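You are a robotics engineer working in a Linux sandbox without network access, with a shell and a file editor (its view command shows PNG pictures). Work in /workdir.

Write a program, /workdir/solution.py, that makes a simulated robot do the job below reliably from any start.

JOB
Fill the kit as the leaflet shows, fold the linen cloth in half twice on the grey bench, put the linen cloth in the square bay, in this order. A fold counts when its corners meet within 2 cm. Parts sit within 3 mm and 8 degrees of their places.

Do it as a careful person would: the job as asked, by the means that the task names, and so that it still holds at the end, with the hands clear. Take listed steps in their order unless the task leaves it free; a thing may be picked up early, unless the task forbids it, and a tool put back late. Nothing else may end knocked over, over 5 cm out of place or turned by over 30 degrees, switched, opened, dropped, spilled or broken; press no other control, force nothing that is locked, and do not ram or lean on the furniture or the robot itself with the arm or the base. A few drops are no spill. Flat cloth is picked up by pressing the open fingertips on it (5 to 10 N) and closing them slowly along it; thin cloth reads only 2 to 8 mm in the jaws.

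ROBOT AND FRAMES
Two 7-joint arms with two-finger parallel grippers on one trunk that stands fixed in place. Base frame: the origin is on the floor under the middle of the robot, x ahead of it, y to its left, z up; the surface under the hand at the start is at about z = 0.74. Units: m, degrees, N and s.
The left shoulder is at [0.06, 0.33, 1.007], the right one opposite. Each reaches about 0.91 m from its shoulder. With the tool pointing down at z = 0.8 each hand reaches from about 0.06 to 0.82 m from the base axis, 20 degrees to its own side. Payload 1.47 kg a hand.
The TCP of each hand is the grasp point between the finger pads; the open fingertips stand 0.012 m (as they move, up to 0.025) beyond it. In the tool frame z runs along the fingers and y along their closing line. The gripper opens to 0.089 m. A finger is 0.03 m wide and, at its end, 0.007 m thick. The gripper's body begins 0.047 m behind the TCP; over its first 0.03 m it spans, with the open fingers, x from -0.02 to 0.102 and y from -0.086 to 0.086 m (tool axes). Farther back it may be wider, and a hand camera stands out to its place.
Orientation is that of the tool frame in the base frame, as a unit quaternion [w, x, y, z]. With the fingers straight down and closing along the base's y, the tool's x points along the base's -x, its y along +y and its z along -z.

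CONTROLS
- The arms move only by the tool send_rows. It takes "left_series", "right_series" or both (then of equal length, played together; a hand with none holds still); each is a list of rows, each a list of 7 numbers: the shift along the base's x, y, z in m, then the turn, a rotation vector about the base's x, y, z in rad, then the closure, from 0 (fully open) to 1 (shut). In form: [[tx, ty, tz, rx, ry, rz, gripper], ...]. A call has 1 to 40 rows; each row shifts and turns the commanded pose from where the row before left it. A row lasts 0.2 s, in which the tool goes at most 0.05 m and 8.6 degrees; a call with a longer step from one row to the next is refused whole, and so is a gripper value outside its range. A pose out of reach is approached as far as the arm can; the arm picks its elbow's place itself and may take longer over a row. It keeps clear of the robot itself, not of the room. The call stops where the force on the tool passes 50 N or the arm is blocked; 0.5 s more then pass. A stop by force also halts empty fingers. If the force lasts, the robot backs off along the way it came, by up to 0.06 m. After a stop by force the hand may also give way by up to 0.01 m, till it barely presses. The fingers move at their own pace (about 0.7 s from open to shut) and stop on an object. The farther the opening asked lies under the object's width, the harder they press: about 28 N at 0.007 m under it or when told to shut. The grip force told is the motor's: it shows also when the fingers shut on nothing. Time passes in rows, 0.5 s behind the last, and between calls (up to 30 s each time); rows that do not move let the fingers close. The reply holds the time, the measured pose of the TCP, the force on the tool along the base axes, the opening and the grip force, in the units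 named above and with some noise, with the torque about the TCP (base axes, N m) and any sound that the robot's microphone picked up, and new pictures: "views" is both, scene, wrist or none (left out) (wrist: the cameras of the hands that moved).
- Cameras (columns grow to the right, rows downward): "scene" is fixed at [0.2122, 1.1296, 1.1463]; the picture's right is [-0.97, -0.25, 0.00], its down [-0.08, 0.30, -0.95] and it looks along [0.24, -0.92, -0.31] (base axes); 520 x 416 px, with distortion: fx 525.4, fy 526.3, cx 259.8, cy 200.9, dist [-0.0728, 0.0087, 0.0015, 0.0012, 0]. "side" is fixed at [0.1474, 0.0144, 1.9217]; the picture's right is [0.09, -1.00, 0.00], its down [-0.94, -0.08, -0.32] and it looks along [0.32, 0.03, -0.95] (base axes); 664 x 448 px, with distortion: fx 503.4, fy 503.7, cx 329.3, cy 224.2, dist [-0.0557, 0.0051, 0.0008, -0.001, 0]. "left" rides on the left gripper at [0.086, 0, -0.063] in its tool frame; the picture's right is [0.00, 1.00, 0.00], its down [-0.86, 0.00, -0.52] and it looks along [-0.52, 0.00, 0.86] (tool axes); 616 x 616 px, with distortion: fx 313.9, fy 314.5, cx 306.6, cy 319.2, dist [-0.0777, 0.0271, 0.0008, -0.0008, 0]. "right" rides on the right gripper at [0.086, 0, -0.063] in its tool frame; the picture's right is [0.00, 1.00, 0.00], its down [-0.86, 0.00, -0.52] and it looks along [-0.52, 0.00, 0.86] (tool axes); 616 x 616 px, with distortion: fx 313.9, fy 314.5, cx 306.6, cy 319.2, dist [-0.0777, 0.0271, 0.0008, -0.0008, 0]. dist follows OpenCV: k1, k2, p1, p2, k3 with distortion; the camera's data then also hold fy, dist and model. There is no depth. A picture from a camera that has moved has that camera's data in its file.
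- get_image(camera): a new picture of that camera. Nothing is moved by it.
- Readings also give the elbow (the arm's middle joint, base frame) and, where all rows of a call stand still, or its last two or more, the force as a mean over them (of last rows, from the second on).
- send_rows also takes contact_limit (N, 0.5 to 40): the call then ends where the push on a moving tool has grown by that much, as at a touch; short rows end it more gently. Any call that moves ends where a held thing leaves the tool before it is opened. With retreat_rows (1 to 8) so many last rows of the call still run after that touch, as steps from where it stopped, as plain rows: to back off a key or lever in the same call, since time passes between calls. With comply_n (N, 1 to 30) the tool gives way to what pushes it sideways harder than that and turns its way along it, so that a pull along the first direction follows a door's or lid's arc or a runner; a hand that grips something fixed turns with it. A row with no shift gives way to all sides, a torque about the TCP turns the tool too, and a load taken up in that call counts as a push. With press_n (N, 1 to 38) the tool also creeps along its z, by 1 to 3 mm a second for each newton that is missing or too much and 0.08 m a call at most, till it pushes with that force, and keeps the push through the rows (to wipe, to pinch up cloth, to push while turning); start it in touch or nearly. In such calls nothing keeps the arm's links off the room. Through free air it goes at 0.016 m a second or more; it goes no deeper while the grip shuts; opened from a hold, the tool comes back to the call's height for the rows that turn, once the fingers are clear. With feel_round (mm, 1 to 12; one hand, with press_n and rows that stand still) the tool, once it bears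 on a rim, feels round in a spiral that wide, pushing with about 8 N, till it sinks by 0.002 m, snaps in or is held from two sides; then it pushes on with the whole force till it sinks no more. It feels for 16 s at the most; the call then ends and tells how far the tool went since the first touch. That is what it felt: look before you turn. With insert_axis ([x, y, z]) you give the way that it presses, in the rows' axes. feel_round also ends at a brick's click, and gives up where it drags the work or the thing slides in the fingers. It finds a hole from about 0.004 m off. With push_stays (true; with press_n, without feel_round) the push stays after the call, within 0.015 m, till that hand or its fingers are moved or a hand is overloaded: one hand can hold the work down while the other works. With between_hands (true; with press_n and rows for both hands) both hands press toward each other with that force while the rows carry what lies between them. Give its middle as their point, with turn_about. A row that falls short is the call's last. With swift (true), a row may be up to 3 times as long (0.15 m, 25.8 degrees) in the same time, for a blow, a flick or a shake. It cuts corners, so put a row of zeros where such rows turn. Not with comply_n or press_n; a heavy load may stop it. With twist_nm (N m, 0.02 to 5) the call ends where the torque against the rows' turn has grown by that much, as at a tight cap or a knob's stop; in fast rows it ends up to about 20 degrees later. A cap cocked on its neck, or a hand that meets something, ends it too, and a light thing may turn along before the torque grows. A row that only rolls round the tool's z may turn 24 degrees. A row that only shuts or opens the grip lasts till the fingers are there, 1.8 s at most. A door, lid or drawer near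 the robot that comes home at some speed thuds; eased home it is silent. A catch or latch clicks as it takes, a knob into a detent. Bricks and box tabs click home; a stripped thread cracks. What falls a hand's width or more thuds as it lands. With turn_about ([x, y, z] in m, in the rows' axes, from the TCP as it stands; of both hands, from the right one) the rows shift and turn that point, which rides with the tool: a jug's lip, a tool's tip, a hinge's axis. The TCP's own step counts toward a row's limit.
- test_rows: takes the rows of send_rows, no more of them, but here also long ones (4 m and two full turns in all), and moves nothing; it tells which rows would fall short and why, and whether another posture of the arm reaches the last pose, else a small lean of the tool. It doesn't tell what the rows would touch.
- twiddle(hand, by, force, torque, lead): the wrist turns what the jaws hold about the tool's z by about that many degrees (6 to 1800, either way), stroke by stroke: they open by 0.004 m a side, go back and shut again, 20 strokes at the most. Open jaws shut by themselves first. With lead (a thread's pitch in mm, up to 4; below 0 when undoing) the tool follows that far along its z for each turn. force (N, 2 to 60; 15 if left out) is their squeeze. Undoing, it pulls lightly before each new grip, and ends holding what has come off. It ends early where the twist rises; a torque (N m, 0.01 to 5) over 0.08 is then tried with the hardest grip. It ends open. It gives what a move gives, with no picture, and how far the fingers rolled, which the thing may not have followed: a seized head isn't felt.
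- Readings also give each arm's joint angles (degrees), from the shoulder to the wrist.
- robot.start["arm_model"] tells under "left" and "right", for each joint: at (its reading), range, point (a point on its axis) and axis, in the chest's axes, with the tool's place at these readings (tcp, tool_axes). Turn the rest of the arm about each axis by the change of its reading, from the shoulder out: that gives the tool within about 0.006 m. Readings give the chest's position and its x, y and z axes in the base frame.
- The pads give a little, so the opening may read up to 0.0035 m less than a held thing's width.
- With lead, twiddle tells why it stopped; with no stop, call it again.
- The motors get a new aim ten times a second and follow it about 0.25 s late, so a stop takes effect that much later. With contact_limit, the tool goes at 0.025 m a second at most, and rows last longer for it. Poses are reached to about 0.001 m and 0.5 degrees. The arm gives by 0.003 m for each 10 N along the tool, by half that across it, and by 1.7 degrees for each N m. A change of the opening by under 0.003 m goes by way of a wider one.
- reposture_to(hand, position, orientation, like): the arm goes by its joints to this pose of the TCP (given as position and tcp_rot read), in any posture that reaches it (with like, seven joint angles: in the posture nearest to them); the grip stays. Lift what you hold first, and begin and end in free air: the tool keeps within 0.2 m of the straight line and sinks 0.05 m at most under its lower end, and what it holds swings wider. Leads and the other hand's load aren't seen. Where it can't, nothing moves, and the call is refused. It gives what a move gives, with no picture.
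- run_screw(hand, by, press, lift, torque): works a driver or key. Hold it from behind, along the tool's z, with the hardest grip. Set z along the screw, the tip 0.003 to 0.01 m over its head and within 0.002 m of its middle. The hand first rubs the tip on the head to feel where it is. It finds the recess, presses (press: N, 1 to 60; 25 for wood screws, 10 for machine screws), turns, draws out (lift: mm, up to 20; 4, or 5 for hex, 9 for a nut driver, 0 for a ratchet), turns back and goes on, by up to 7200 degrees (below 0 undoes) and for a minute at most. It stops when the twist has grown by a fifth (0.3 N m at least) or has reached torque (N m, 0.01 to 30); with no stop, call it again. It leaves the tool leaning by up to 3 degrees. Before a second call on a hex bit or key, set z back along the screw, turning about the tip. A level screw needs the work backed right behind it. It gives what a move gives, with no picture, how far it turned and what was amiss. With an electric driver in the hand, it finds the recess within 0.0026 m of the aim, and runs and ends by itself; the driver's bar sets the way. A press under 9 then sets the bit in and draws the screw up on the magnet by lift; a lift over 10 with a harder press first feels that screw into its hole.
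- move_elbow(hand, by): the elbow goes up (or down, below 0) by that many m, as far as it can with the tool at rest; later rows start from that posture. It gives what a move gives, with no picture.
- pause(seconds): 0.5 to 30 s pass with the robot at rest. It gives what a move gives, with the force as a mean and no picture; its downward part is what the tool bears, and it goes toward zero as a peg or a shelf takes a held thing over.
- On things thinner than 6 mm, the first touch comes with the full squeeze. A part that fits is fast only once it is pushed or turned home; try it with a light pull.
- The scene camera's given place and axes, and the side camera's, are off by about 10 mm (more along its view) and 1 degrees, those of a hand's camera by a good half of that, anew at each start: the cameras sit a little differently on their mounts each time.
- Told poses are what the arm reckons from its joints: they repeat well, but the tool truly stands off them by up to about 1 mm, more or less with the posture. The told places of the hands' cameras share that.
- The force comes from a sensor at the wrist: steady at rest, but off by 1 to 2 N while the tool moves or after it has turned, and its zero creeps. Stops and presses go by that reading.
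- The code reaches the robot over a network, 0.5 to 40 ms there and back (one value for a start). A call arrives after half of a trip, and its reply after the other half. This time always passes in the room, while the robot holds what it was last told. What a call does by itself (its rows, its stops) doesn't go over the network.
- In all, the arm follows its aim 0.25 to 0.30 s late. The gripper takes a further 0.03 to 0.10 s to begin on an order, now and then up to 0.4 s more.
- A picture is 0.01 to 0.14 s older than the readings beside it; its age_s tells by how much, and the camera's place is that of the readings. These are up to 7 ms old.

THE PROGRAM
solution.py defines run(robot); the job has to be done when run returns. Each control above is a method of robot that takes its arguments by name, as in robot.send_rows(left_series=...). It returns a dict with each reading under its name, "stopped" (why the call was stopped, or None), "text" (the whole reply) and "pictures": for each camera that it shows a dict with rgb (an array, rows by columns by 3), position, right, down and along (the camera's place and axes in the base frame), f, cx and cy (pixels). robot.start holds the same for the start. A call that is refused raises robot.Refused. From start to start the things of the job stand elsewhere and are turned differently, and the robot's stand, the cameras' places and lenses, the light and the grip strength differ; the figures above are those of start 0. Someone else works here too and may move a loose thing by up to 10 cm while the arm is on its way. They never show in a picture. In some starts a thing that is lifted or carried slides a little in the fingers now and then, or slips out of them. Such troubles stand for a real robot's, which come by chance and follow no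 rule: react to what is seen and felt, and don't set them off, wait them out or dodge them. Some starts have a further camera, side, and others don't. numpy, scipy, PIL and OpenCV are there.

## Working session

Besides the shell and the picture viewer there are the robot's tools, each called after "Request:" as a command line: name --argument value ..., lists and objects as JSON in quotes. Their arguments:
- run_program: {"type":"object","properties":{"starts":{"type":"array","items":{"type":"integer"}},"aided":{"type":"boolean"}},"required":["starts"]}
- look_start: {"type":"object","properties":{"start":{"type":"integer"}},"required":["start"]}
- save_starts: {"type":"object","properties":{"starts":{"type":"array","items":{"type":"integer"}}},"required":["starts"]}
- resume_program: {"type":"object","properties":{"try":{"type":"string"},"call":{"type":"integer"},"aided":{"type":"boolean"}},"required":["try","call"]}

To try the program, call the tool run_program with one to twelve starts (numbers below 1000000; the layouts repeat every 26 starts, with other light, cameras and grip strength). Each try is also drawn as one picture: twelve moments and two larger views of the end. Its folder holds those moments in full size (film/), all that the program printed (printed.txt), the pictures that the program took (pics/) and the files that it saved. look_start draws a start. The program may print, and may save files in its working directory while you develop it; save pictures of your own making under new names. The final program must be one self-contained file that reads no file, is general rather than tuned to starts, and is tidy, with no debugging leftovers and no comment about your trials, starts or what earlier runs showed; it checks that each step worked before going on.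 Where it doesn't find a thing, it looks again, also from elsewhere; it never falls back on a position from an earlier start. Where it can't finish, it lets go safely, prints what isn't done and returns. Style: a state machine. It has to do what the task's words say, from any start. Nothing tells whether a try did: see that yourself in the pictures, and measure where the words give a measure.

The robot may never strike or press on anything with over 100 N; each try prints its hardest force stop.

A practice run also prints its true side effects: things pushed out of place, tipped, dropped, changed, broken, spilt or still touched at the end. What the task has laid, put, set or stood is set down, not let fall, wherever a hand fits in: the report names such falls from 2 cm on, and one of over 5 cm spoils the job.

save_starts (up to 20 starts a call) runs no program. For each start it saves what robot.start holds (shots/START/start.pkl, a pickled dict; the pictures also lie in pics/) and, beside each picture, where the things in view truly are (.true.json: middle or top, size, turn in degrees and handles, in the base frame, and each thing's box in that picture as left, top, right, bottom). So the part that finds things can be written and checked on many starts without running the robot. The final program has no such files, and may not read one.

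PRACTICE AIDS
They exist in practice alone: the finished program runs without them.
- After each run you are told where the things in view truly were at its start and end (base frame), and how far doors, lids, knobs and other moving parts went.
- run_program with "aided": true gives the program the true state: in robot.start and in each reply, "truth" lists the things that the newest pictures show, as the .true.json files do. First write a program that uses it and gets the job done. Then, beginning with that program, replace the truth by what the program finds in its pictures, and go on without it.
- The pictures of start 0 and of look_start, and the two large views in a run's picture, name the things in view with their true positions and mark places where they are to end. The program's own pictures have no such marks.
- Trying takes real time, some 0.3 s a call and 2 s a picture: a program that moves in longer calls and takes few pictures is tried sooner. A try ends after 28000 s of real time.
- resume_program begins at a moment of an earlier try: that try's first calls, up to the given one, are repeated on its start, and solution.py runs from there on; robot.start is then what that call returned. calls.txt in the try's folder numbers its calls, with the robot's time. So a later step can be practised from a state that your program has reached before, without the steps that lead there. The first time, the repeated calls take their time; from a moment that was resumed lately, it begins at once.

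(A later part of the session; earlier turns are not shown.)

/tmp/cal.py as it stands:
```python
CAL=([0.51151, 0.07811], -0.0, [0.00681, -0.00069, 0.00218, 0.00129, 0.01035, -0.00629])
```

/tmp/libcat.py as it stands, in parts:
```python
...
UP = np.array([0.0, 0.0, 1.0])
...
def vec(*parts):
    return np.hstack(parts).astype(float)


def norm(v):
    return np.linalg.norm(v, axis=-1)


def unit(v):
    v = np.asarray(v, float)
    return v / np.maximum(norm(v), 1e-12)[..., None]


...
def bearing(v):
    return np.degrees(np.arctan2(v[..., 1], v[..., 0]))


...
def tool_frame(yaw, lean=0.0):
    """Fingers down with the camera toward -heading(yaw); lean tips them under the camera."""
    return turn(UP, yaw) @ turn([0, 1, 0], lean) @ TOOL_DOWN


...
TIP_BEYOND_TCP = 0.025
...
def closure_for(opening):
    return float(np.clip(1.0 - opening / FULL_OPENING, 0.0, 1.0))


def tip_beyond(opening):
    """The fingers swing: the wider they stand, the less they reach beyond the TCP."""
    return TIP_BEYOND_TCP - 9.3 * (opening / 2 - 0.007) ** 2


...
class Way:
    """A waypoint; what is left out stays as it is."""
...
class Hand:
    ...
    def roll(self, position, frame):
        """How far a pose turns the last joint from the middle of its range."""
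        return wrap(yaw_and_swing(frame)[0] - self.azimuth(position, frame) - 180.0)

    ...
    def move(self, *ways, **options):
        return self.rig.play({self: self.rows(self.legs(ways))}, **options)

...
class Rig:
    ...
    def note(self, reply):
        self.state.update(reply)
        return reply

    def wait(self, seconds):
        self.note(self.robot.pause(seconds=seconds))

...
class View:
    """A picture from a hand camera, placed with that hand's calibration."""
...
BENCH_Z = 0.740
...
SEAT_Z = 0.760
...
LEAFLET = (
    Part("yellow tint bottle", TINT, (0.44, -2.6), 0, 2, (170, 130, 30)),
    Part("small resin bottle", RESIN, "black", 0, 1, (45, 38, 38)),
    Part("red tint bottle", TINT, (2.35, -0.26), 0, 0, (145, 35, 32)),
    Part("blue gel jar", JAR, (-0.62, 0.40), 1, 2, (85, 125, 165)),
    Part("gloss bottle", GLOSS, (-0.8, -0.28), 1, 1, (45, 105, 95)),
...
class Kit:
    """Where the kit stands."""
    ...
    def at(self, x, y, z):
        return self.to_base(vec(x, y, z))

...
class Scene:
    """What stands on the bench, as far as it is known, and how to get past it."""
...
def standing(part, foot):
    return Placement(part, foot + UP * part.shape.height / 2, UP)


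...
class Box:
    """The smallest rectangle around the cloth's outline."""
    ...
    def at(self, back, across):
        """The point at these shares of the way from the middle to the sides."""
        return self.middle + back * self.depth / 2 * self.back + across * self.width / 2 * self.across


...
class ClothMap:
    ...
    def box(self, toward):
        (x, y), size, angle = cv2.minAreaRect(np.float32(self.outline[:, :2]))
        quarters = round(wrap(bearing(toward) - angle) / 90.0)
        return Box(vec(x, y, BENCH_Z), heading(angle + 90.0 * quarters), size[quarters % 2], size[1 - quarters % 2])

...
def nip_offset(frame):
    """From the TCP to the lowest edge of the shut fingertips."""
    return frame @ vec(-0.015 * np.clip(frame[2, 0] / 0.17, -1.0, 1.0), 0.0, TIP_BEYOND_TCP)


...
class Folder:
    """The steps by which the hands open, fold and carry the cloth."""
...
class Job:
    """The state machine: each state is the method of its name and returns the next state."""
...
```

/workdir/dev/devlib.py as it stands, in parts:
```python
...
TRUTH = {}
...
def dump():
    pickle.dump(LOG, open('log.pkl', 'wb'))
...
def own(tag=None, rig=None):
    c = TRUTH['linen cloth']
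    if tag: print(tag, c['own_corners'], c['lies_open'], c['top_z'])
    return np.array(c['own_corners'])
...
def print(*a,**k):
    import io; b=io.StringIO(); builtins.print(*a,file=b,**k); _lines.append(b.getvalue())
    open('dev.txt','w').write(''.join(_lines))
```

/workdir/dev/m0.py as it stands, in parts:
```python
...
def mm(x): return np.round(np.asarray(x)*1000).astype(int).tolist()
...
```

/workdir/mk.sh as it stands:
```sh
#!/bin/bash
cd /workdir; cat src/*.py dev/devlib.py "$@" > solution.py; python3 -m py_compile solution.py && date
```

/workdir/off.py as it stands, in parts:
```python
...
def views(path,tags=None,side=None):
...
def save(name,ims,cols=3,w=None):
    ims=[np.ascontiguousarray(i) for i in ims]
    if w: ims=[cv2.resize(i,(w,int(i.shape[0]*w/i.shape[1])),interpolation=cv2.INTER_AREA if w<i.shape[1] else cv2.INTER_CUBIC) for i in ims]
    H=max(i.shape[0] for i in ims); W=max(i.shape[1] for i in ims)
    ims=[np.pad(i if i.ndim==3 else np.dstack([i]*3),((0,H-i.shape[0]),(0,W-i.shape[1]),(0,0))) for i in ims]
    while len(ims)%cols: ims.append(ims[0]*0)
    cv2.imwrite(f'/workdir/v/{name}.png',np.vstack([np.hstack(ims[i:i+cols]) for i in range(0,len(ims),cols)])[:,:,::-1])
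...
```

View /workdir/v/a.png

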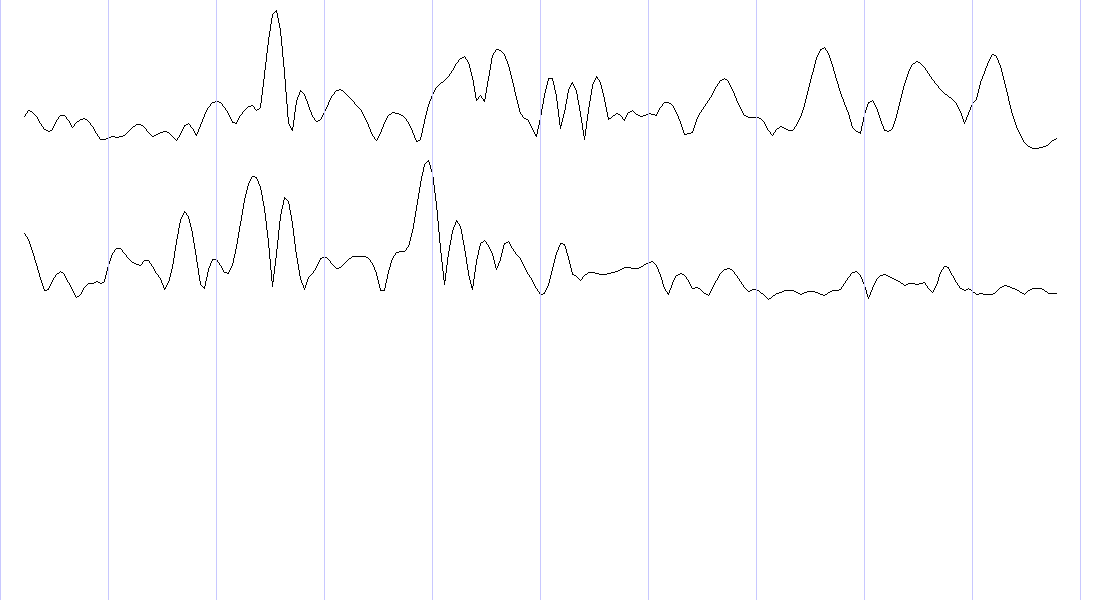

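```bash
cd /workdir && for r in $(ls -d runs/0[3-6]*); do if [ -f $r/dev.txt ]; then echo "${r#runs/}: $(grep -v -e '^  !' -e '^CAL' $r/dev.txt | tr '\n' '|' | tr -s ' ' | cut -c1-330)"; fi; done | sed -n 1,48p; cat dev/j2.py dev/j0.py
```

```text
030_start0: front 0.1 0.809 z [58, -183, -187, 56] 01:242 02:371 03:266 12:264 13:347 23:244| left 3 tip [ 0.301 -0.161 0.797] corner-tip [-2. 27. 0.]| right 0 tip [ 0.3 -0.377 0.79 ] corner-tip [ 1. -23. 9.]|half 0.53 0.794 z [42, -106, -109, 40] 01:204 02:340 03:267 12:262 13:321 23:192| left 3 tip [ 0.461 -0.162 0.782] corner-tip [-3. 29
031_start0: score 0.8193333745002747 Kit(middle=array([0.508, 0.088]), yaw=0)|kit [-0.571 1.153] -0.04504912270054344 [ 7.225 -0.996 2.188 0.206 8.886 -5.923] [-0.079 0.069]|TROUBLE move refused: it found no way there; nothing moved|
031_start1: score 0.8238932490348816 Kit(middle=array([0.454, 0.128]), yaw=0)|kit [-0.784 -0.471] -0.24436846228210796 [ 1.091 -2.738 -7.345 5.633 8.302 2.247] [0.014 0.034]|TROUBLE move refused: it found no way there; nothing moved|
031_start2: score 0.7337943911552429 Kit(middle=array([0.356, 0.074]), yaw=0)|kit [0.815 0.948] 0.08730201944258482 [ 0.915 -4.09 4.111 9.954 -5.613 5.999] [-0.068 -0.033]|TROUBLE move refused: it found no way there; nothing moved|
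031_start5: score 0.7702153921127319 Kit(middle=array([0.46, 0.18]), yaw=0)|kit [ 0.289 -0.235] -0.041423708513607375 [-0.45 1.108 0.235 0.761 0.404 12.051] [-0.179 0.149]|TROUBLE move refused: it found no way there; nothing moved|
032_start0: score 0.8177388906478882 Kit(middle=array([0.508, 0.088]), yaw=0)|kit [-0.486 1.108] -0.000462109650002968 [ 6.814 -0.687 2.175 1.288 10.353 -6.289] [-0.079 0.069]|start 0.25 0.806 z [0, 0, 0, 0] 01:95 02:208 03:192 12:114 13:130 23:125| area 0.221 box 209x130 [1, 47, 18, 24] ['S0.81/-0/c0:2', 'S0.79/-0/c3:1', 'p0.66/2/c2:63', '
032_start1: score 0.8223751783370972 Kit(middle=array([0.454, 0.128]), yaw=0)|kit [-0.92 -0.421] -0.16261997702912956 [ 0.937 -2.815 -7.374 4.83 8.687 1.248] [0.012 0.036]|start 0.26 0.796 z [0, 0, 0, 0] 01:94 02:192 03:182 12:99 13:139 23:133| area 0.237 box 214x134 [2, 31, 33, 49] ['S0.79/-0/c3:1', 'S0.71/7/c0:8', 'p0.42/3/c1:65', 'p0.41/
032_start2: score 0.7327100038528442 Kit(middle=array([0.356, 0.074]), yaw=0)|kit [0.825 1.076] 0.09407382586107 [ 1.086 -3.77 4.115 10.96 -6.027 5.647] [-0.068 -0.033]|start 0.27 0.794 z [0, 0, 0, 0] 01:87 02:216 03:222 12:129 13:146 23:100| area 0.258 box 123x229 [57, 33, 26, 13] ['S0.90/-0/c0:2', 'S0.87/-0/c3:2', 'p0.60/13/c2:29', 'p0.38
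032_start5: score 0.7699592113494873 Kit(middle=array([0.46, 0.18]), yaw=0)|kit [ 0.102 -0.261] -0.1804053224768062 [-0.288 0.843 0.175 -0.763 -0.89 14.116] [-0.206 0.153]|start 0.27 0.798 z [0, -1, 0, 0] 01:103 02:216 03:196 12:120 13:142 23:103| area 0.258 box 206x151 [10, 67, 17, 42] ['S0.80/-0/c3:1', 'S0.78/-0/c0:2', 'p0.72/5/c2:63', 'p
033_start0: fold1 0.5 0.758 z [5, 5, 0, 0] 01:10 02:280 03:274 12:270 13:264 23:6| area 0.516 box 141x280 [6, 4, 2, 4] | plan cost 0.3 back -180 n6 end [-0.04 -0.34] [((180, 0, -15), (180, 0, -15))]| take right 192 [ 0.3 -0.2 1.3] 8.0 12.2|mid 0.12 0.916 z [5, 18, 5, 6] 01:20 02:30 03:21 12:44 13:32 23:14|mid 0.21 0.775 z [1, 3, 0, 0] 01:19
034_start0: 3 0.04 0 open 2.0 22.3 fz 2.6 moved in [ 4. 10. 15. 4.] torque [ 0.18 -0.09 0.02]| after [1. 6. 9.9 0. ] 0.757|6 0.04 0 open 2.5 13.9 fz 9.0 moved in [18.1 19. 26.8 21.9] torque [ 0.21 -0.1 0.02]| after [ 4.1 2.1 11.8 6.8] 0.762|18 0.04 0 open 4.5 7.1 fz 17.7 moved in [15.7 16.7 15.3 15.3] torque [ 0.13 -0.06 0. ]| after [10.6 1
035_start0: fold1 0.5 0.758 z [5, 5, 0, 0] 01:10 02:280 03:274 12:270 13:264 23:6| area 0.514 box 140x281 [7, 4, 2, 4] | plan cost 0.0 back -180 n6 end [-0.03 -0.34] [((0, 0, 0), (0, 0, 0))]| take right 191 [3.3 0.9 1.5] 2.7 4.7|mid 0.08 0.925 z [4, 37, 31, 27] 01:38 02:38 03:28 12:32 13:32 23:19| open 2.5|mid 0.26 0.773 z [-2, 0, 3, 5] 01:
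036_start0: fold1 0.5 0.758 z [5, 5, 0, 0] 01:10 02:280 03:274 12:270 13:264 23:6| area 0.516 box 141x281 [7, 4, 3, 3] | take 0.0 1.1| mid 0.0 0.49 0.754 z [5, 5, 1, 0] 01:10 02:281 03:273 12:271 13:263 23:8|TROUBLE stopped in row 3 (right hand): the held thing left the tool; the commanded pose is now the measured one|
037_start0: fold1 0.5 0.758 z [5, 5, 0, 0] 01:10 02:280 03:274 12:270 13:264 23:6| area 0.515 box 140x281 [6, 4, 2, 4] | take 1.3 28.3 z 1.4| mid 1.3 0.5 0.754 z [4, 2, 0, 0] 01:12 02:280 03:274 12:273 13:267 23:6| mid 1.3 0.42 0.847 z [5, 89, 0, 0] 01:146 02:277 03:271 12:185 13:179 23:6| mid 1.3 0.33 0.781 z [-5, 3, 1, 0] 01:164 02:191 03
038_start0: fold1 0.5 0.758 z [5, 5, 0, 0] 01:10 02:280 03:274 12:270 13:264 23:6| area 0.515 box 141x281 [6, 5, 2, 4] | take 2.7 11.2 z 1.6| mid 2.7 0.42 0.771 z [4, 4, 1, 0] 01:10 02:254 03:248 12:244 13:238 23:6| mid 2.7 0.4 0.805 z [4, 4, 1, 0] 01:10 02:244 03:237 12:234 13:227 23:7| mid 30.0 0.41 0.784 z [4, 4, 1, 0] 01:10 02:245 03:23
039_start0: fold1 0.5 0.758 z [5, 5, 0, 0] 01:10 02:280 03:274 12:270 13:264 23:6| area 0.514 box 140x281 [7, 4, 2, 4] | plan cost 0.0 back -180 n6 end [-0.03 -0.34] [((0, 0, 0), (0, 0, 0))]| flat [-141, -131, 139, 133] depth [65, 62, 66, 66] top 7| edge 2.7 [-132, -116, 124, 119] depth [46, 41, 50, 50] top 22| lift 2.7 [-127, -110, 115, 11
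040_start0: fold1 0.5 0.758 z [5, 5, 0, 0] 01:10 02:280 03:274 12:270 13:264 23:6| area 0.516 box 141x281 [7, 4, 3, 3] | plan 0.02 0 7 0.0 0.0 cost 0.0 back -180 n6 end [-0.02 -0.34] [((0, 0, 0), (0, 0, 0))]| flat [-141, -131, 139, 133] depth [65, 62, 65, 65] top 18| pinch 0.0 [-139, -126, 132, 129] depth [66, 64, 68, 66] top 23| mid 0.0 0.
041_start0: fold1 0.5 0.758 z [5, 5, 0, 0] 01:10 02:280 03:274 12:270 13:264 23:6| area 0.515 box 141x281 [6, 5, 3, 4] | plan 0.02 25 7 -0.015 0.0 cost 0.8 back -180 n6 end [-0.02 -0.34] [((0, 0, 25), (0, 0, 25))]| flat [-141, -131, 139, 133] depth [64, 61, 66, 66] top 18| pinch 0.0 [-139, -129, 138, 132] depth [63, 60, 65, 66] top 17| mid 
042_start0: fold1 0.5 0.758 z [5, 5, 0, 0] 01:10 02:280 03:274 12:270 13:264 23:6| area 0.515 box 140x281 [6, 4, 2, 4] |straddle 0 12 0.006 open 2.0 z -0.4| pinch in [-10. -14. -18. -2.] top 0.761| lift in [-10. -28. -33. -2.] top 0.794| after in [ -6. -28. -11. 0.] top 0.759|straddle 0.0 -0.01 0.012 open 2.5 z 1.6| pinch in [-11. -9. -33. 
043_start0: fold1 0.5 0.758 z [5, 5, 0, 0] 01:10 02:280 03:274 12:270 13:264 23:6| area 0.515 box 141x281 [6, 5, 3, 4] |plough open 2.5 z 1.5| pl [-131, -124, 133, 125] depth [64, 60, 62, 60] top 17| lift [-132, -116, 120, 125] depth [64, 68, 72, 61] top 52| after [-134, -119, 133, 129] depth [63, 68, 70, 60] top 17|plough open 4.5 z 1.3| p
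044_start0: fold1 0.5 0.758 z [5, 5, 0, 0] 01:10 02:280 03:274 12:270 13:264 23:6| area 0.515 box 140x281 [6, 4, 2, 4] | plan 0.04 0 7 0.0 0.02 cost 0.0 back -180 n6 end [-0.03 -0.34] [((0, 0, 0), (0, 0, 0))]| flat [-141, -131, 139, 133] depth [65, 62, 66, 66] top 18| pinch 2.5 [-140, -130, 90, 93] depth [65, 61, 80, 72] top 30| mid 2.5 0.1
045_start0: fold1 0.5 0.758 z [5, 5, 0, 0] 01:10 02:280 03:274 12:270 13:264 23:6| area 0.515 box 140x281 [6, 4, 2, 4] | plan cost 0.0 back -180 n6 end [-0.03 -0.34] [((0, 0, 0), (0, 0, 0))]| flat [-141, -131, 139, 133] depth [65, 62, 66, 66] top 18| edge 2.0 [-136, -118, 122, 125] depth [62, 60, 66, 65] top 20| lift 2.0 [-139, -117, 119, 1
046_start0: fold1 0.5 0.758 z [5, 5, 0, 0] 01:10 02:280 03:274 12:270 13:264 23:6| area 0.515 box 140x281 [6, 4, 2, 4] | plan 0.05 0 30 0.0 0.0 cost 0.0 back -180 n6 end [-0.04 -0.34] [((0, 0, 0), (0, 0, 0))]| flat [-141, -131, 139, 133] depth [65, 62, 66, 66] top 18| z -37.6 30.3 7.0| pinch 74.0 [-115, -103, 112, 107] depth [61, 58, 60, 60
047_start0: fold1 0.5 0.758 z [5, 5, 0, 0] 01:10 02:280 03:274 12:270 13:264 23:6| area 0.514 box 140x281 [7, 4, 2, 4] | plan 0.05 0 8 -0.028 0.0 cost 0.0 back -180 n6 end [-0.04 -0.34] [((0, 0, 0), (0, 0, 0))]| flat [-141, -131, 139, 133] depth [65, 62, 66, 66] top 13| z 1.5 7.5 12.8| pinch 2.7 [-133, -118, 118, 112] depth [59, 56, 56, 57]
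048_start0: fold1 0.5 0.758 z [5, 5, 0, 0] 01:10 02:280 03:274 12:270 13:264 23:6| area 0.516 box 141x281 [7, 4, 3, 3] | flat [-141, -131, 139, 133] depth [65, 62, 65, 65] top 18|slide z 6.7| slide1 [-141, -131, 139, 133] depth [65, 62, 65, 65] top 18|slide z 6.2| slide2 [-141, -131, 139, 133] depth [65, 62, 65, 65] top 18|fold2 0.5 0.758 z
049_start0: fold1 0.5 0.758 z [5, 5, 0, 0] 01:10 02:280 03:274 12:270 13:264 23:6| area 0.514 box 140x281 [7, 4, 2, 4] | flat [-141, -131, 139, 133] depth [65, 62, 66, 66] top 18|slide z 1.8| slide1 [-152, -143, 130, 123] depth [64, 61, 70, 70] top 16|slide z 1.6| slide2 [-163, -154, 118, 112] depth [63, 60, 74, 74] top 16|fold2 0.51 0.756 
050_start0: laid 0.95 0.767 z [1, 0, 0, 26] 01:267 02:388 03:255 12:271 13:352 23:257| area 0.995 box 276x274 [3, 11, 26, 2] |before 02 388 13 352 sides [267, 271, 257, 255] z [1.0, 0.0, 0.0, 26.0] [[0.652, -0.409], [0.385, -0.398], [0.385, -0.127], [0.639, -0.156]]|[0 0 0]|[ 0 0 15]|pulled 02 357 13 382 sides [264, 272, 254, 256] z [1.0, 0
051_start0: fold1 0.5 0.758 z [5, 5, 0, 0] 01:10 02:280 03:274 12:270 13:264 23:6| area 0.514 box 140x281 [6, 4, 2, 4] | flat [-141, -131, 139, 133] depth [65, 62, 66, 66] top 18| 70.7 f9 [-136, -126, 136, 130] depth [64, 61, 63, 64] top 21| 59.5 f8 [-131, -122, 130, 124] depth [63, 60, 62, 63] top 25| 50.5 f8 [-126, -117, 126, 120] depth [
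052_start0: first 75 side [-138.0, -120.0, 143.0, 125.0] z [8.0, -237.0, -237.0, 0.0] skew 18|wait 82 side [-138.0, -120.0, 143.0, 125.0] z [8.0, -237.0, -237.0, 0.0] skew 18|wait 93 side [-138.0, -120.0, 143.0, 125.0] z [8.0, -237.0, -237.0, 0.0] skew 18|wait 115 side [-138.0, -120.0, 143.0, 125.0] z [8.0, -237.0, -237.0, 0.0] skew 18|15 1
053_start0: fold1 0.5 0.758 z [5, 5, 0, 0] 01:10 02:280 03:274 12:270 13:264 23:6| area 0.515 box 140x281 [7, 4, 2, 4] | plan 0.07 0.0 0.018 0.008 cost 0.0 back -180 n6 end [-0.05 -0.34] [((0, 0, 0), (0, 0, 0))]| flat [-141, -131, 139, 133] depth [65, 62, 66, 66] top 18| gather 18.0 [-122, -106, 119, 115] depth [64, 60, 62, 63] top 29| sque
054_start0: fold1 0.5 0.758 z [5, 5, 0, 0] 01:10 02:280 03:274 12:270 13:264 23:6| area 0.515 box 141x281 [6, 5, 3, 4] | plan 0.06 0.02 0.016 0.008 cost 0.0 back -180 n6 end [-0.04 -0.34] [((0, 0, 0), (0, 0, 0))]| flat [-141, -131, 139, 133] depth [64, 61, 66, 66] top 18| gather 16.0 [-121, -109, 116, 111] depth [66, 63, 68, 69] top 29| squ
055_start0: fold1 0.5 0.754 z [2, 1, 2, 0] 01:8 02:268 03:271 12:275 13:278 23:4| area 0.505 box 141x279 [8, 8, 4, 10] | plan 0.06 -0.025 0.016 0.006 cost 0.0 back -180 n6 end [-0.04 -0.34] [((0, 0, 0), (0, 0, 0))]| flat [-132, -139, 136, 139] depth [65, 61, 64, 64] top 12| gather 15.5 [-120, -124, 117, 127] depth [59, 55, 56, 57] top 27| s
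056_start0: fold1 0.5 0.754 z [2, 1, 2, 0] 01:8 02:268 03:271 12:275 13:278 23:4| area 0.506 box 142x280 [8, 9, 5, 11] | plan 0.06 0.0 0.016 0.006 cost 0.0 back -180 n6 end [-0.04 -0.34] [((0, 0, 0), (0, 0, 0))]| flat [-133, -140, 135, 138] depth [65, 61, 65, 65] top 14| gather 15.5 [-114, -118, 112, 122] depth [64, 61, 63, 64] top 27| sque
057_start0: fold1 0.5 0.754 z [2, 1, 2, 0] 01:8 02:268 03:271 12:275 13:278 23:4| area 0.507 box 142x279 [8, 9, 5, 11] | plan 0.06 0.0 0.024 None cost 0.0 back -180 n6 end [-0.04 -0.34] [((0, 0, 0), (0, 0, 0))]| flat [-133, -140, 135, 138] depth [65, 61, 65, 65] top 14| gather 22.7 [-115, -121, 116, 121] depth [63, 61, 63, 64] top 26| squee
058_start0: fold1 0.5 0.754 z [2, 1, 2, 0] 01:8 02:268 03:271 12:275 13:278 23:4| area 0.505 box 141x279 [8, 8, 5, 10] | plan 0.085 0.0 0.03 None cost 0.0 back -180 n6 end [-0.05 -0.34] [((0, 0, 0), (0, 0, 0))]| flat [-132, -139, 136, 139] depth [65, 61, 64, 64] top 14| gather 29.3 [-104, -111, 109, 113] depth [62, 59, 60, 62] top 38| squee
059_start0: fold1 0.5 0.754 z [2, 1, 2, 0] 01:8 02:268 03:271 12:275 13:278 23:4| area 0.506 box 142x280 [9, 8, 6, 10] | flat [-133, -140, 135, 138] depth [65, 61, 64, 64] top 14| grab 3.2 z 1.4| held 0.35 0.782 z [3, 3, 2, 1] 01:3 02:201 03:208 12:202 13:209 23:7| hang 0.1 0.94 z [66, 72, 64, 54] 01:8 02:24 03:18 12:29 13:26 23:19| down 3.
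060_start0: test 0.088 0.03 16 0.0 {} c0-c1 -7 c3-c2 3| grab 76.7 z -38.2| held 0.34 0.785 z [3, 1, 2, 1] 01:7 02:185 03:190 12:191 13:196 23:5|TROUBLE stopped in row 5 (right hand): the held thing left the tool; the commanded pose is now the measured one|
061_start0: test 0.088 0.055 10 0.0 {} c0-c1 -7 c3-c2 3| grab 3.5 z 1.2| held 0.36 0.782 z [3, 2, 1, 1] 01:3 02:201 03:207 12:202 13:208 23:6| hang [103. 105. 107. 118.] depth [63. 60. 53. 46.] side [ -8. -13. 28. 4.] 3.5|
062_start0: test 0.088 0.03 10 -0.022 {} c0-c1 -7 c3-c2 3| grab 3.2 z 1.3| held 0.36 0.782 z [3, 2, 2, 1] 01:6 02:205 03:211 12:210 13:216 23:6| hang [100. 105. 106. 120.] depth [71. 65. 81. 71.] side [-33. -32. 17. 4.] 3.2|
063_start0: fold2 0.26 0.761 z [8, 9, 0, 0] 01:5 02:14 03:12 12:11 13:16 23:20| area 0.265 box 148x142 [10, 9, 4, 17] | start [[-65, -401, 9], [-67, -397, 10], [-70, -391, 1], [-59, -408, 1]]|stow 0.05 0.006 5.0 0.0 8 0.0| grab 2.0 z 2.8| held 0.23 0.769 z [11, 10, 0, 0] 01:13 02:18 03:13 12:14 13:22 23:21| held [[-50, -424, 12], [-51, -411
064_start0: stow3 -0.75 0 0.04 0.0 9 0.06| start [[-65, -401, 9], [-67, -397, 10], [-70, -391, 1], [-59, -408, 1]]| grab 7.3 z 2.9| held 0.24 0.769 z [12, 11, 0, 0] 01:9 02:13 03:18 12:12 13:25 23:19| held [[-66, -393, 13], [-68, -384, 12], [-70, -389, 1], [-59, -405, 1]]| hang 0.2 0.809 z [4, 3, 0, 0] 01:10 02:6 03:18 12:11 13:28 23:20| do
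065_start0: stow3 0 0 0.06 0.04 9 0.13| start [[-65, -401, 9], [-67, -397, 10], [-70, -391, 1], [-59, -408, 1]]| grab 10.7 z 2.5| held 0.2 0.774 z [9, 10, 0, 0] 01:7 02:11 03:15 12:11 13:21 23:16| held [[-45, -398, 10], [-48, -392, 11], [-43, -392, 1], [-36, -406, 1]]| hang 0.11 0.897 z [96, 95, 91, 94] 01:5 02:15 03:11 12:15 13:14 23:10| d
066_start0: stow4 0 0.06 0.04 9 0.1| start [[-65, -401, 9], [-67, -397, 10], [-70, -391, 1], [-59, -408, 1]]| grab 11.2 z 2.5| held 0.2 0.773 z [10, 11, 0, 0] 01:7 02:14 03:14 12:11 13:20 23:18| held [[-43, -399, 11], [-45, -392, 12], [-45, -390, 1], [-36, -406, 1]]| down 0.24 0.787 z [19, 18, 17, 26] 01:23 02:51 03:51 12:33 13:35 23:10| do
067_start0: stow4 90 0.05 0.0 8 0.1| start [[-65, -401, 9], [-67, -397, 10], [-70, -391, 1], [-59, -408, 1]]| grab 10.0 z 2.4| held 0.21 0.773 z [8, 8, 0, 0] 01:3 02:15 03:12 12:15 13:13 23:21| held [[-64, -380, 9], [-62, -378, 9], [-71, -369, 1], [-61, -388, 1]]| down 0.3 0.793 z [3, 21, 0, 2] 01:134 02:41 03:38 12:136 13:150 23:17| down [
068_start0: fold2 0.26 0.761 z [8, 9, 0, 0] 01:5 02:14 03:12 12:11 13:16 23:20| area 0.265 box 148x142 [10, 9, 4, 17] | start [[-65, -401, 9], [-67, -397, 10], [-70, -391, 1], [-59, -408, 1]]|stow5 0.045 0.0 {}| pinpush 6.0 z 3.1| held 0.23 0.771 z [12, 11, 0, 0] 01:11 02:16 03:15 12:12 13:23 23:19| held [[-57, -404, 13], [-60, -393, 12], [
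069_start0: fold1 0.5 0.754 z [2, 1, 2, 0] 01:8 02:268 03:271 12:275 13:278 23:4| area 0.506 box 141x280 [8, 8, 6, 10] | flat [-133, -140, 135, 138] depth [65, 61, 64, 64] top 14| grab 4.0 z 1.7| held 0.36 0.781 z [3, 3, 2, 2] 01:2 02:202 03:209 12:201 13:209 23:9| hang 0.1 0.939 z [67, 70, 65, 55] 01:6 02:23 03:16 12:29 13:21 23:19| down 3
def nway(p,fr0,back,tilt,**k):
    f=turn(np.cross(back,UP),tilt)@fr0; return Way(vec(p)-nip_offset(f),f,**k)
def grab(F,M,ridge,op,snap_,sweep=np.zeros(3),force=10,tilt=0.0,back=None):
    R=F.rig.right; fr0=min([tool_frame(ridge+s) for s in (0,180)],key=lambda f:abs(R.roll(M,f))); fr=fr0 if not tilt else turn(np.cross(back,UP),tilt)@fr0
    pos=lambda p,h,o=0.0: p+h*UP-nip_offset(fr)+(TIP_BEYOND_TCP-tip_beyond(o))*fr[:,2]*(o>0)
    A=M+sweep
    R.move(Way(vec(R.position[:2],max(R.position[2],0.83))),Way(pos(A,0.07),fr,closure_for(op)),Way(pos(A,0.007,op),step=0.015))
    R.move(Way(rows=8),Way(R.position-sweep*(1-snap_/op),closure=closure_for(max(snap_,HOLD_OPENING)),rows=int((op-snap_)/0.003)),Way(rows=2),Way(closure=1.0),Way(rows=3),press_n=force,insert_axis=[0,0,-1])
    print('  grab',round(R.opening*1000,1),'z',round((R.position+nip_offset(fr))[2]*1000-740,1)); TAG[0]='mid'; R.look(); short('  held'); return fr0
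def drag(F,fr0,back,end,pts,tilt,z):
    R=F.rig.right; W=lambda d,h,t,**k: nway(vec(end[:2],z)+d*back+h*UP,fr0,back,t,**k)
    for i,(d,h,t) in enumerate(pts):
        R.move(W(d,h,t,step=0.015),Way(rows=3 if i==0 else 1))
        if i==0: R.look(); short('  hang')
    w=W(0,0.013,tilt,step=0.01); R.move(w); R.look(); short(f'  down {R.opening*1000:.1f}')
    R.move(Way(closure=closure_for(0.02),rows=4),Way(rows=2),Way(w.position-0.06*w.frame[:,2],step=0.008),Way(w.position-0.06*w.frame[:,2]+0.05*UP))
def fold2y(F,cl,op=0.088,sn=0.03,shift=0.0):
    R=F.rig.right; box=cl.map.box(F.back); along('flat',box.across,box.middle)
    fr0=grab(F,box.middle+shift*box.back,bearing(box.back),op,sn); R.move(Way(R.position+0.08*UP,step=0.015))
    back=-heading(F.kit.yaw+90); fr0=min([tool_frame(F.kit.yaw+s) for s in (0,180)],key=lambda f:norm(to_rotvec(f@fr0.T)))
    end=F.kit.at(0,-0.30,BENCH_Z); L=0.10; run=0.21
    drag(F,fr0,back,end,[(run+0.02,L+0.07,35),(run,L+0.02,35),(run*0.75,L*0.8,35),(run*0.5,L*0.57,35),(run*0.25,L*0.33,35)],35,BENCH_Z)
    F.back=back; F.last_seen=end+0.03*back; return final(F)
def stow(F,cl,op=0.045,gap=0.008,tilt=0.0,side=0.0):
    R=F.rig.right; box=cl.map.box(F.back); E=box.at(-1,side); N=E+(op-gap)*box.back
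    fr0=grab(F,N,bearing(box.across),op,0.0,-op/2*box.back,8,tilt,box.back)
    back=-heading(F.kit.yaw+90); fr0=min([tool_frame(F.kit.yaw+s) for s in (0,180)],key=lambda f:norm(to_rotvec(f@fr0.T)))
    end=F.kit.at(0,-0.045,FLOOR_Z); D=(N-end)@back
    drag(F,fr0,back,end,[(D-0.04,0.06,30),(D-0.10,0.075,30),(0.10,0.07,30),(0.03,0.035,30)],30,FLOOR_Z)
    TAG[0]='bay'; F.last_seen=F.kit.at(0,-0.083,FLOOR_Z)
    for yaw in (-110,-180,-250): R.move(R.within_reach(viewpoint(F.last_seen,0.25,yaw,15,12))); R.look()
    short('bay'); print(F.kit.from_base(own()).round(3).tolist(),F.kit.from_base(np.array(TRUTH['linen cloth']['corners'])).round(3).tolist())
def tbox():
    C=own(); m=np.array(TRUTH['linen cloth']['centre']); u=unit((C[2]+C[3]-C[0]-C[1])*(1,1,0)); b=np.cross(UP,u); b*=np.sign(b@(C.mean(0)-m))
    return Box(vec((C.mean(0)-0.065*b)[:2],BENCH_Z),b,0.14,0.28)
def hangtest(F,op,sn,force,shift=0.0,**k):
    R=F.rig.right; box=tbox(); C=own(); u=unit(C[2]-C[1]); print('test',op,sn,force,shift,k,'c0-c1 %.0f c3-c2 %.0f'%((C[1]-C[0])@u*1000,(C[3]-C[2])@u*1000))
    fr=grab(F,box.middle+shift*box.back,bearing(box.back),op,sn,force=force,**k)
    R.move(Way(R.position+0.08*UP,step=0.015),Way(R.position+0.17*UP,step=0.02),Way(rows=4)); R.look(); C=own(); n=R.position+nip_offset(fr)
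    print('  hang',((n-C)[:,2]*1000).round(),'depth',((C-n)@box.back*1000).round(),'side',((C-n)@u*1000).round(),round(R.opening*1000,1))
def diag(tag):
    C=own(); print(tag,'02 %.0f 13 %.0f'%(norm(C[0]-C[2])*1000,norm(C[1]-C[3])*1000),'sides',[round(norm(C[i]-C[(i+1)%4])*1000) for i in range(4)],'z',(C[:,2]*1000-741).round().tolist(),C[:,:2].round(3).tolist())
@guarded
def run(robot):
    rig,F=resumed(robot); L,R=rig.left,rig.right; F.back=heading(180); cl=flook(F,'laid'); diag('before'); C=own()
    a,b=sorted([C[1],C[3]],key=lambda p:norm(p-L.shoulder)); d=unit((a-b)*(1,1,0))
    ends={}
    for h,p,s in ((R,b,-1),(L,a,1)):
        p=vec((p-s*0.05*d)[:2],BENCH_Z); pin=Pinch(h,p,bearing(d)+90,0.004,0,60.0)
        st=min(F.stances(pin,(p,p+HOVER*UP,p+s*0.02*d),pin.ridge,[np.eye(3)]*3),key=lambda s:s.cost+abs(s.attitude[2])/10); print(st.attitude)
        F.approach(pin,st); h.move(st.way(0,0.004,step=0.015)); ends[h]=s*d
    rig.together({h:[Way(rows=8),Way(h.position+0.02*e,step=0.003),Way(rows=3)] for h,e in ends.items()},press_n=6,insert_axis=[0,0,-1])
    TAG[0]='mid'; R.look(); diag('pulled'); print(L.force,R.force)
    rig.together({h:[Way(h.position+0.08*UP,step=0.02)] for h in ends}); F.withdraw_left()
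    cl=flook(F,'laid2'); diag('after')
    F.lay(F.plan_first_fold(cl)); cl=flook(F,'fold1',distance=0.27); box=cl.map.box(F.back); along('fold1',box.across,box.middle)
```

```bash
cd /workdir && for n in 037 051 057 058 053; do echo == $n; grep -v -e '^  !' -e '^CAL' -e area runs/${n}_start0/dev.txt | tr -s ' ' | cut -c1-120; done; grep -n "" runs/075_start9/calls.txt | sed -n '108,135p' | cut -c1-110; sed -n 1,12p dev/g0.py; cat rs
```

```text
== 037
fold1 0.5 0.758 z [5, 5, 0, 0] 01:10 02:280 03:274 12:270 13:264 23:6
 take 1.3 28.3 z 1.4
 mid 1.3 0.5 0.754 z [4, 2, 0, 0] 01:12 02:280 03:274 12:273 13:267 23:6
 mid 1.3 0.42 0.847 z [5, 89, 0, 0] 01:146 02:277 03:271 12:185 13:179 23:6
 mid 1.3 0.33 0.781 z [-5, 3, 1, 0] 01:164 02:191 03:185 12:36 13:31 23:6
 mid 40.5 0.34 0.779 z [-4, 20, 1, 0] 01:159 02:192 03:186 12:53 13:47 23:7
 mid 42.0 0.34 0.779 z [-4, 27, 1, 0] 01:170 02:192 03:186 12:48 13:44 23:7
fold2 0.34 0.779 z [-4, 27, 1, 0] 01:170 02:192 03:186 12:48 13:44 23:7
== 051
fold1 0.5 0.758 z [5, 5, 0, 0] 01:10 02:280 03:274 12:270 13:264 23:6
 flat [-141, -131, 139, 133] depth [65, 62, 66, 66] top 18
 70.7 f9 [-136, -126, 136, 130] depth [64, 61, 63, 64] top 21
 59.5 f8 [-131, -122, 130, 124] depth [63, 60, 62, 63] top 25
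 50.5 f8 [-126, -117, 126, 120] depth [63, 60, 62, 63] top 27
 40.8 f8 [-122, -112, 121, 115] depth [62, 59, 62, 63] top 28
 30.0 f8 [-116, -107, 116, 111] depth [63, 60, 62, 63] top 30
 19.2 f8 [-111, -101, 111, 105] depth [63, 60, 62, 63] top 31
 11.5 f8 [-112, -99, 107, 102] depth [63, 60, 64, 64] top 31
 8.8 f8 [-112, -98, 106, 102] depth [63, 60, 64, 64] top 31
 hang below nip [188. 107. 117. 192.] depth [-74. 30. 66. -48.] 8.8
== 057
fold1 0.5 0.754 z [2, 1, 2, 0] 01:8 02:268 03:271 12:275 13:278 23:4
 plan 0.06 0.0 0.024 None cost 0.0 back -180 n6 end [-0.04 -0.34] [((0, 0, 0), (0, 0, 0))]
 flat [-133, -140, 135, 138] depth [65, 61, 65, 65] top 14
 gather 22.7 [-115, -121, 116, 121] depth [63, 61, 63, 64] top 26
 squeeze 4.7 [-113, -116, 109, 121] depth [62, 59, 61, 64] top 29
 hang [119. 121. 116. 144.] depth [-56. -50. -57. -28.] 2.5
fold2 0.28 0.762 z [0, 0, 2, 0] 01:5 02:5 03:44 12:5 13:40 23:40
 final [136, 137, 140, 169] depth [75, 70, 73, 46] top 22
== 058
fold1 0.5 0.754 z [2, 1, 2, 0] 01:8 02:268 03:271 12:275 13:278 23:4
 plan 0.085 0.0 0.03 None cost 0.0 back -180 n6 end [-0.05 -0.34] [((0, 0, 0), (0, 0, 0))]
 flat [-132, -139, 136, 139] depth [65, 61, 64, 64] top 14
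 gather 29.3 [-104, -111, 109, 113] depth [62, 59, 60, 62] top 38
 squeeze 2.7 [-98, -98, 100, 111] depth [63, 60, 58, 61] top 40
 hang [105. 109. 99. 112.] depth [-53. -45. -64. -56.] 2.7
fold2 0.26 0.77 z [0, 0, 3, 4] 01:6 02:6 03:17 12:11 13:17 23:13
 final [138, 138, 142, 154] depth [66, 60, 70, 65] top 30
== 053
fold1 0.5 0.758 z [5, 5, 0, 0] 01:10 02:280 03:274 12:270 13:264 23:6
 plan 0.07 0.0 0.018 0.008 cost 0.0 back -180 n6 end [-0.05 -0.34] [((0, 0, 0), (0, 0, 0))]
 flat [-141, -131, 139, 133] depth [65, 62, 66, 66] top 18
 gather 18.0 [-122, -106, 119, 115] depth [64, 60, 62, 63] top 29
 squeeze 2.5 [-131, -108, 109, 106] depth [62, 62, 67, 67] top 30
 hang [150. 116. 118. 117.] depth [-45. -44. -50. -45.] 2.5
fold2 0.29 0.765 z [-7, 0, 4, 2] 01:36 02:33 03:31 12:23 13:18 23:5
 final [169, 136, 139, 140] depth [58, 46, 68, 63] top 25
108:108 220.6 s send_rows
109:109 222.1 s reposture_to
110:110 226.1 s send_rows
111:111 228.0 s send_rows
112:112 231.8 s send_rows
113:113 233.2 s send_rows
114:114 234.3 s send_rows
115:115 236.6 s reposture_to
116:116 238.8 s send_rows
117:117 239.8 s send_rows
118:118 241.7 s reposture_to
119:119 242.7 s pause
120:120 242.8 s get_image
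121:121 245.4 s send_rows
122:122 246.4 s pause
123:123 246.4 s get_image
124:124 249.1 s send_rows
125:125 250.1 s pause
126:126 250.1 s get_image
127:127 252.1 s send_rows
128:128 254.0 s send_rows
129:129 255.2 s send_rows
130:130 257.4 s reposture_to
131:131 260.9 s send_rows
132:132 262.0 s pause
133:133 262.0 s get_image
134:134 264.0 s send_rows
135:135 270.4 s send_rows
def rcal(rig):
    hand=rig.right; TAG[0]='rcal'
    hand.travel(Way(vec(0.45,0.05,LOOK_Z),tool_frame(-150,15)))
    views=[hand.look()]
    score,kit,_=match_pockets(views[0],LEAFLET,(0.45,0.1),0.3); print('score',score,kit)
    for y,yaw in ((0.09,-50),(0.09,-130),(0.09,-210)):
        hand.move(hand.within_reach(viewpoint(kit.at(0.0,y,RIM_Z),0.25,yaw,25.0))); views.append(hand.look())
    kit,hand.mount_error=calibrate(views,kit.at(0.0,0.09,0.0)); hand.colour_cast=colour_cast(views,kit)
    print('kit',(kit.middle-tr('class kit')[:2])*1000,kit.yaw,hand.mount_error*1000,hand.colour_cast)
    return kit
def short(tag):
    C=own(); c=TRUTH['linen cloth']; print(tag,c['lies_open'],c['top_z'],'z',(C[:,2]*1000-741).round().astype(int).tolist(),' '.join(f'{i}{j}:{norm(C[i]-C[j])*1000:.0f}' for i in range(4) for j in range(i+1,4))); return C
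#!/bin/bash
# rs run script : build for a resume
cd /workdir; grep CAL runs/$1/dev.txt | sed 's/CAL /CAL=/' > /tmp/cal.py; ./mk.sh dev/arm.py dev/cl1.py dev/g0.py dev/h0.py /tmp/cal.py $2
```

```bash
cd /workdir && sed -n '136,175p' runs/075_start9/calls.txt | tr '\n' '|' | tr -s ' '; cat > dev/r0.py <<'E'
def resume(robot):
    np.set_printoptions(precision=1)
    job=Job(robot); rig=job.rig; rig.note(robot.start)
    kit=Kit(np.array(CAL[0]),CAL[1]); rig.right.mount_error=np.array(CAL[2]); rig.right.colour_cast=np.array(CAL[3])
    sc=Scene(rig,kit)
    for p in LEAFLET: sc.placements[p]=standing(p,kit.at(*p.pocket,SEAT_Z))
    job.folder=Folder(rig,sc); return job,job.folder,rig.right
def guarded(f):
    def g(robot):
        try: f(robot)
        except Exception:
            import traceback; print(traceback.format_exc()[-700:])
        finally: dump()
    return g
def peek(h): return View(h.rig.note(h.rig.robot.get_image(camera=h.side))['pictures'][h.side],h)
def tbox():
    C=own(); m=np.array(TRUTH['linen cloth']['centre']); u=unit((C[2]+C[3]-C[0]-C[1])*(1,1,0)); b=np.cross(UP,u); b*=np.sign(b@(C.mean(0)-m))
    return Box(vec((C.mean(0)-0.065*b)[:2],BENCH_Z),b,0.14,0.28)
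def ends(tag,box,h):
    peek(h); C=own()-box.middle; print(f'  {tag} {h.opening*1000:.1f}',mm(C@box.across),'depth',mm(C@box.back),'top',mm(TRUTH['linen cloth']['top_z']-0.74))
def hang(tag,box,h):
    h.rig.wait(0.8); peek(h); C=own()-(h.position+nip_offset(h.frame)); print(f'  {tag} {h.opening*1000:.1f} len',mm(np.sqrt(np.maximum(norm(C)**2-0.065**2,0))),'z',mm(-C[:,2]),'depth',mm(C@box.back),'side',mm(C@box.across))
DOWN=dict(insert_axis=[0.0,0.0,-1.0])
def tips(M,fr,h,o): return Way(M+h*UP-nip_offset(fr)+(TIP_BEYOND_TCP-tip_beyond(o))*fr[:,2],fr,closure_for(o),step=0.015)
E
cat > rs <<'E'
#!/bin/bash
# rs run script [python line] : build for a resume
cd /workdir; grep CAL runs/$1/dev.txt | sed 's/CAL /CAL=/' > /tmp/cal.py; echo "$3" >> /tmp/cal.py; ./mk.sh dev/m0.py dev/r0.py /tmp/cal.py $2 >/dev/null
E
cat > ex <<'E'
#!/bin/bash
cd /workdir; r=$(ls -dt runs/*/ | head -1); echo $r; grep -v "^  ! [0-9.]* \['hardest" $r/dev.txt | cut -c1-200; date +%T
E
cat > dev/r1.py <<'E'
def gather(R,box,strokes,snap=0.03,force=9.0,shift=0.0,log=True):
    fr=min([tool_frame(bearing(box.back)+s) for s in (0,180)],key=lambda f:abs(R.roll(box.middle,f))); M=box.middle+shift*box.back
    R.move(Way(vec(R.position[:2],max(R.position[2],0.85))),Way(M+0.1*UP,fr,0.0),tips(M,fr,0.006,0.088))
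    for o in strokes:
        R.move(Way(rows=8),Way(closure=closure_for(o),rows=int((0.088-o)/0.003)),Way(rows=2),press_n=force,**DOWN)
        if log: ends('gathered',box,R)
        R.move(Way(R.position+0.012*UP,rows=2),Way(R.position+0.012*UP,closure=0.0,rows=4),tips(M,fr,0.006,0.088))
    R.move(Way(rows=8),Way(closure=closure_for(snap),rows=int((0.088-snap)/0.003)),Way(rows=2),press_n=force,**DOWN)
    if log: ends('gathered',box,R)
    R.move(Way(closure=1.0),Way(rows=3),press_n=force,**DOWN); ends('shut',box,R)
    R.move(Way(R.position+0.08*UP,step=0.015),Way(R.position+0.15*UP,step=0.02)); hang('hang',box,R)
@guarded
def run(robot):
    job,F,R=resume(robot); peek(R); box=tbox(); ends('flat',box,R); gather(R,box,**ARG)
E
./rs 075_start9 dev/r1.py "ARG=dict(strokes=[0.04])"
```

```text
136 273.0 s send_rows|137 284.2 s send_rows|138 289.6 s send_rows|139 294.6 s send_rows|140 299.6 s send_rows|141 300.7 s send_rows|142 302.9 s reposture_to|143 305.1 s send_rows|144 306.1 s send_rows|145 307.6 s reposture_to|146 308.7 s pause|147 308.7 s get_image|148 311.3 s send_rows|149 312.4 s pause|150 312.4 s get_image|151 315.0 s send_rows|152 316.0 s pause|153 316.1 s get_image|154 317.4 s send_rows|155 320.4 s send_rows|156 321.4 s pause|157 321.4 s get_image|158 323.4 s send_rows|159 335.4 s send_rows|160 337.2 s send_rows|161 345.6 s send_rows|162 349.4 s send_rows|163 350.5 s pause|164 350.5 s get_image|165 353.5 s send_rows|166 357.9 s send_rows|167 366.5 s send_rows|168 368.1 s send_rows|169 372.4 s send_rows|170 373.2 s send_rows|171 376.0 s send_rows|172 377.0 s pause|173 377.1 s get_image|
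```

Request:
resume_program --try "075_start9" --call 155 --aided true

```text
start 9: the program ran to its end; ended at 345 s after 13 calls; force stops 0; side effects: linen is still touched; picture: runs/076_start9/film.png
truly, at the start (base frame, m): green gel jar middle [0.651, 0.492, 0.754], turned 44.0 degrees; blue gel jar middle [0.413, 0.466, 0.754], turned -13.0 degrees; pink gel jar middle [0.481, 0.483, 0.754], turned -7.0 degrees; purple gel jar middle [0.57, 0.443, 0.754], turned -101.0 degrees; beige gel jar middle [0.49, 0.396, 0.766], turned 14.0 degrees; ring mould middle [0.457, 0.261, 0.763], turned -83.0 degrees; mixing beaker middle [0.661, 0.248, 0.772], turned 88.0 degrees; gloss bottle middle [0.402, 0.246, 0.779], turned 158.0 degrees; yellow tint bottle middle [0.717, 0.451, 0.775], turned 44.0 degrees; red tint bottle middle [0.743, 0.387, 0.787], turned -98.0 degrees; small resin bottle middle [0.529, 0.298, 0.799], turned -138.0 degrees; linen cloth middle [0.578, -0.391, 0.759], its own corners [[0.606, -0.505, 0.741], [0.592, -0.412, 0.741], [0.563, -0.293, 0.741], [0.476, -0.424, 0.741]], 26% lying open; grey bench top [0.785, 0.155, 0.74], turned -90.0 degrees; square bay top [0.562, -0.056, 0.757], turned -90.0 degrees; class kit middle [0.562, 0.027, 0.762], turned -90.0 degrees; kit board middle [0.68, 0.125, 0.75], turned -90.0 degrees
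truly, at the end (base frame, m): green gel jar middle [0.651, 0.492, 0.754], turned 44.0 degrees; blue gel jar middle [0.413, 0.466, 0.754], turned -13.0 degrees; pink gel jar middle [0.481, 0.483, 0.754], turned -7.0 degrees; purple gel jar middle [0.57, 0.443, 0.754], turned -101.0 degrees; beige gel jar middle [0.49, 0.396, 0.766], turned 14.0 degrees; ring mould middle [0.457, 0.261, 0.763], turned -83.0 degrees; mixing beaker middle [0.661, 0.248, 0.772], turned 88.0 degrees; gloss bottle middle [0.402, 0.246, 0.779], turned 158.0 degrees; yellow tint bottle middle [0.717, 0.451, 0.775], turned 44.0 degrees; red tint bottle middle [0.743, 0.387, 0.787], turned -98.0 degrees; small resin bottle middle [0.529, 0.298, 0.799], turned -138.0 degrees; linen cloth middle [0.493, -0.326, 0.865], its own corners [[0.435, -0.338, 0.797], [0.442, -0.34, 0.795], [0.435, -0.313, 0.813], [0.439, -0.328, 0.8]], 7% lying open; grey bench top [0.785, 0.155, 0.74], turned -90.0 degrees; square bay top [0.562, -0.056, 0.757], turned -90.0 degrees; class kit middle [0.562, 0.027, 0.762], turned -90.0 degrees
```

```bash
cd /workdir && ./ex
```

```text
runs/076_start9/
  flat 88.8 [-137, -138, 136, 140] depth [67, 63, 66, 64] top 14
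  gathered 40.4 [-115, -115, 113, 117] depth [64, 61, 61, 60] top 31
  gathered 30.0 [-88, -87, 85, 88] depth [61, 58, 58, 57] top 43
  shut 12.0 [-81, -80, 77, 82] depth [60, 57, 54, 57] top 44
  hang 12.0 len [90, 88, 75, 84] z [95, 97, 79, 92] depth [58, 52, 58, 54] side [-5, -8, 19, 4]
08:31:46
```

```bash
cd /workdir && cat > sh <<'E'
#!/bin/bash
# sh [cols] [width] : logged views of the newest run
cd /workdir; r=$(ls -dt runs/*/ | head -1); cat > /tmp/sh.py <<F
from off import *
V=views('/workdir/${r}log.pkl'); V=V[${3:-:}]
save('a',[v.rgb for v in V],${1:-3},${2:-400})
F
./py /tmp/sh.py
E
chmod +x sh; ./sh 4 390 1:
```

```text
(no output)
```

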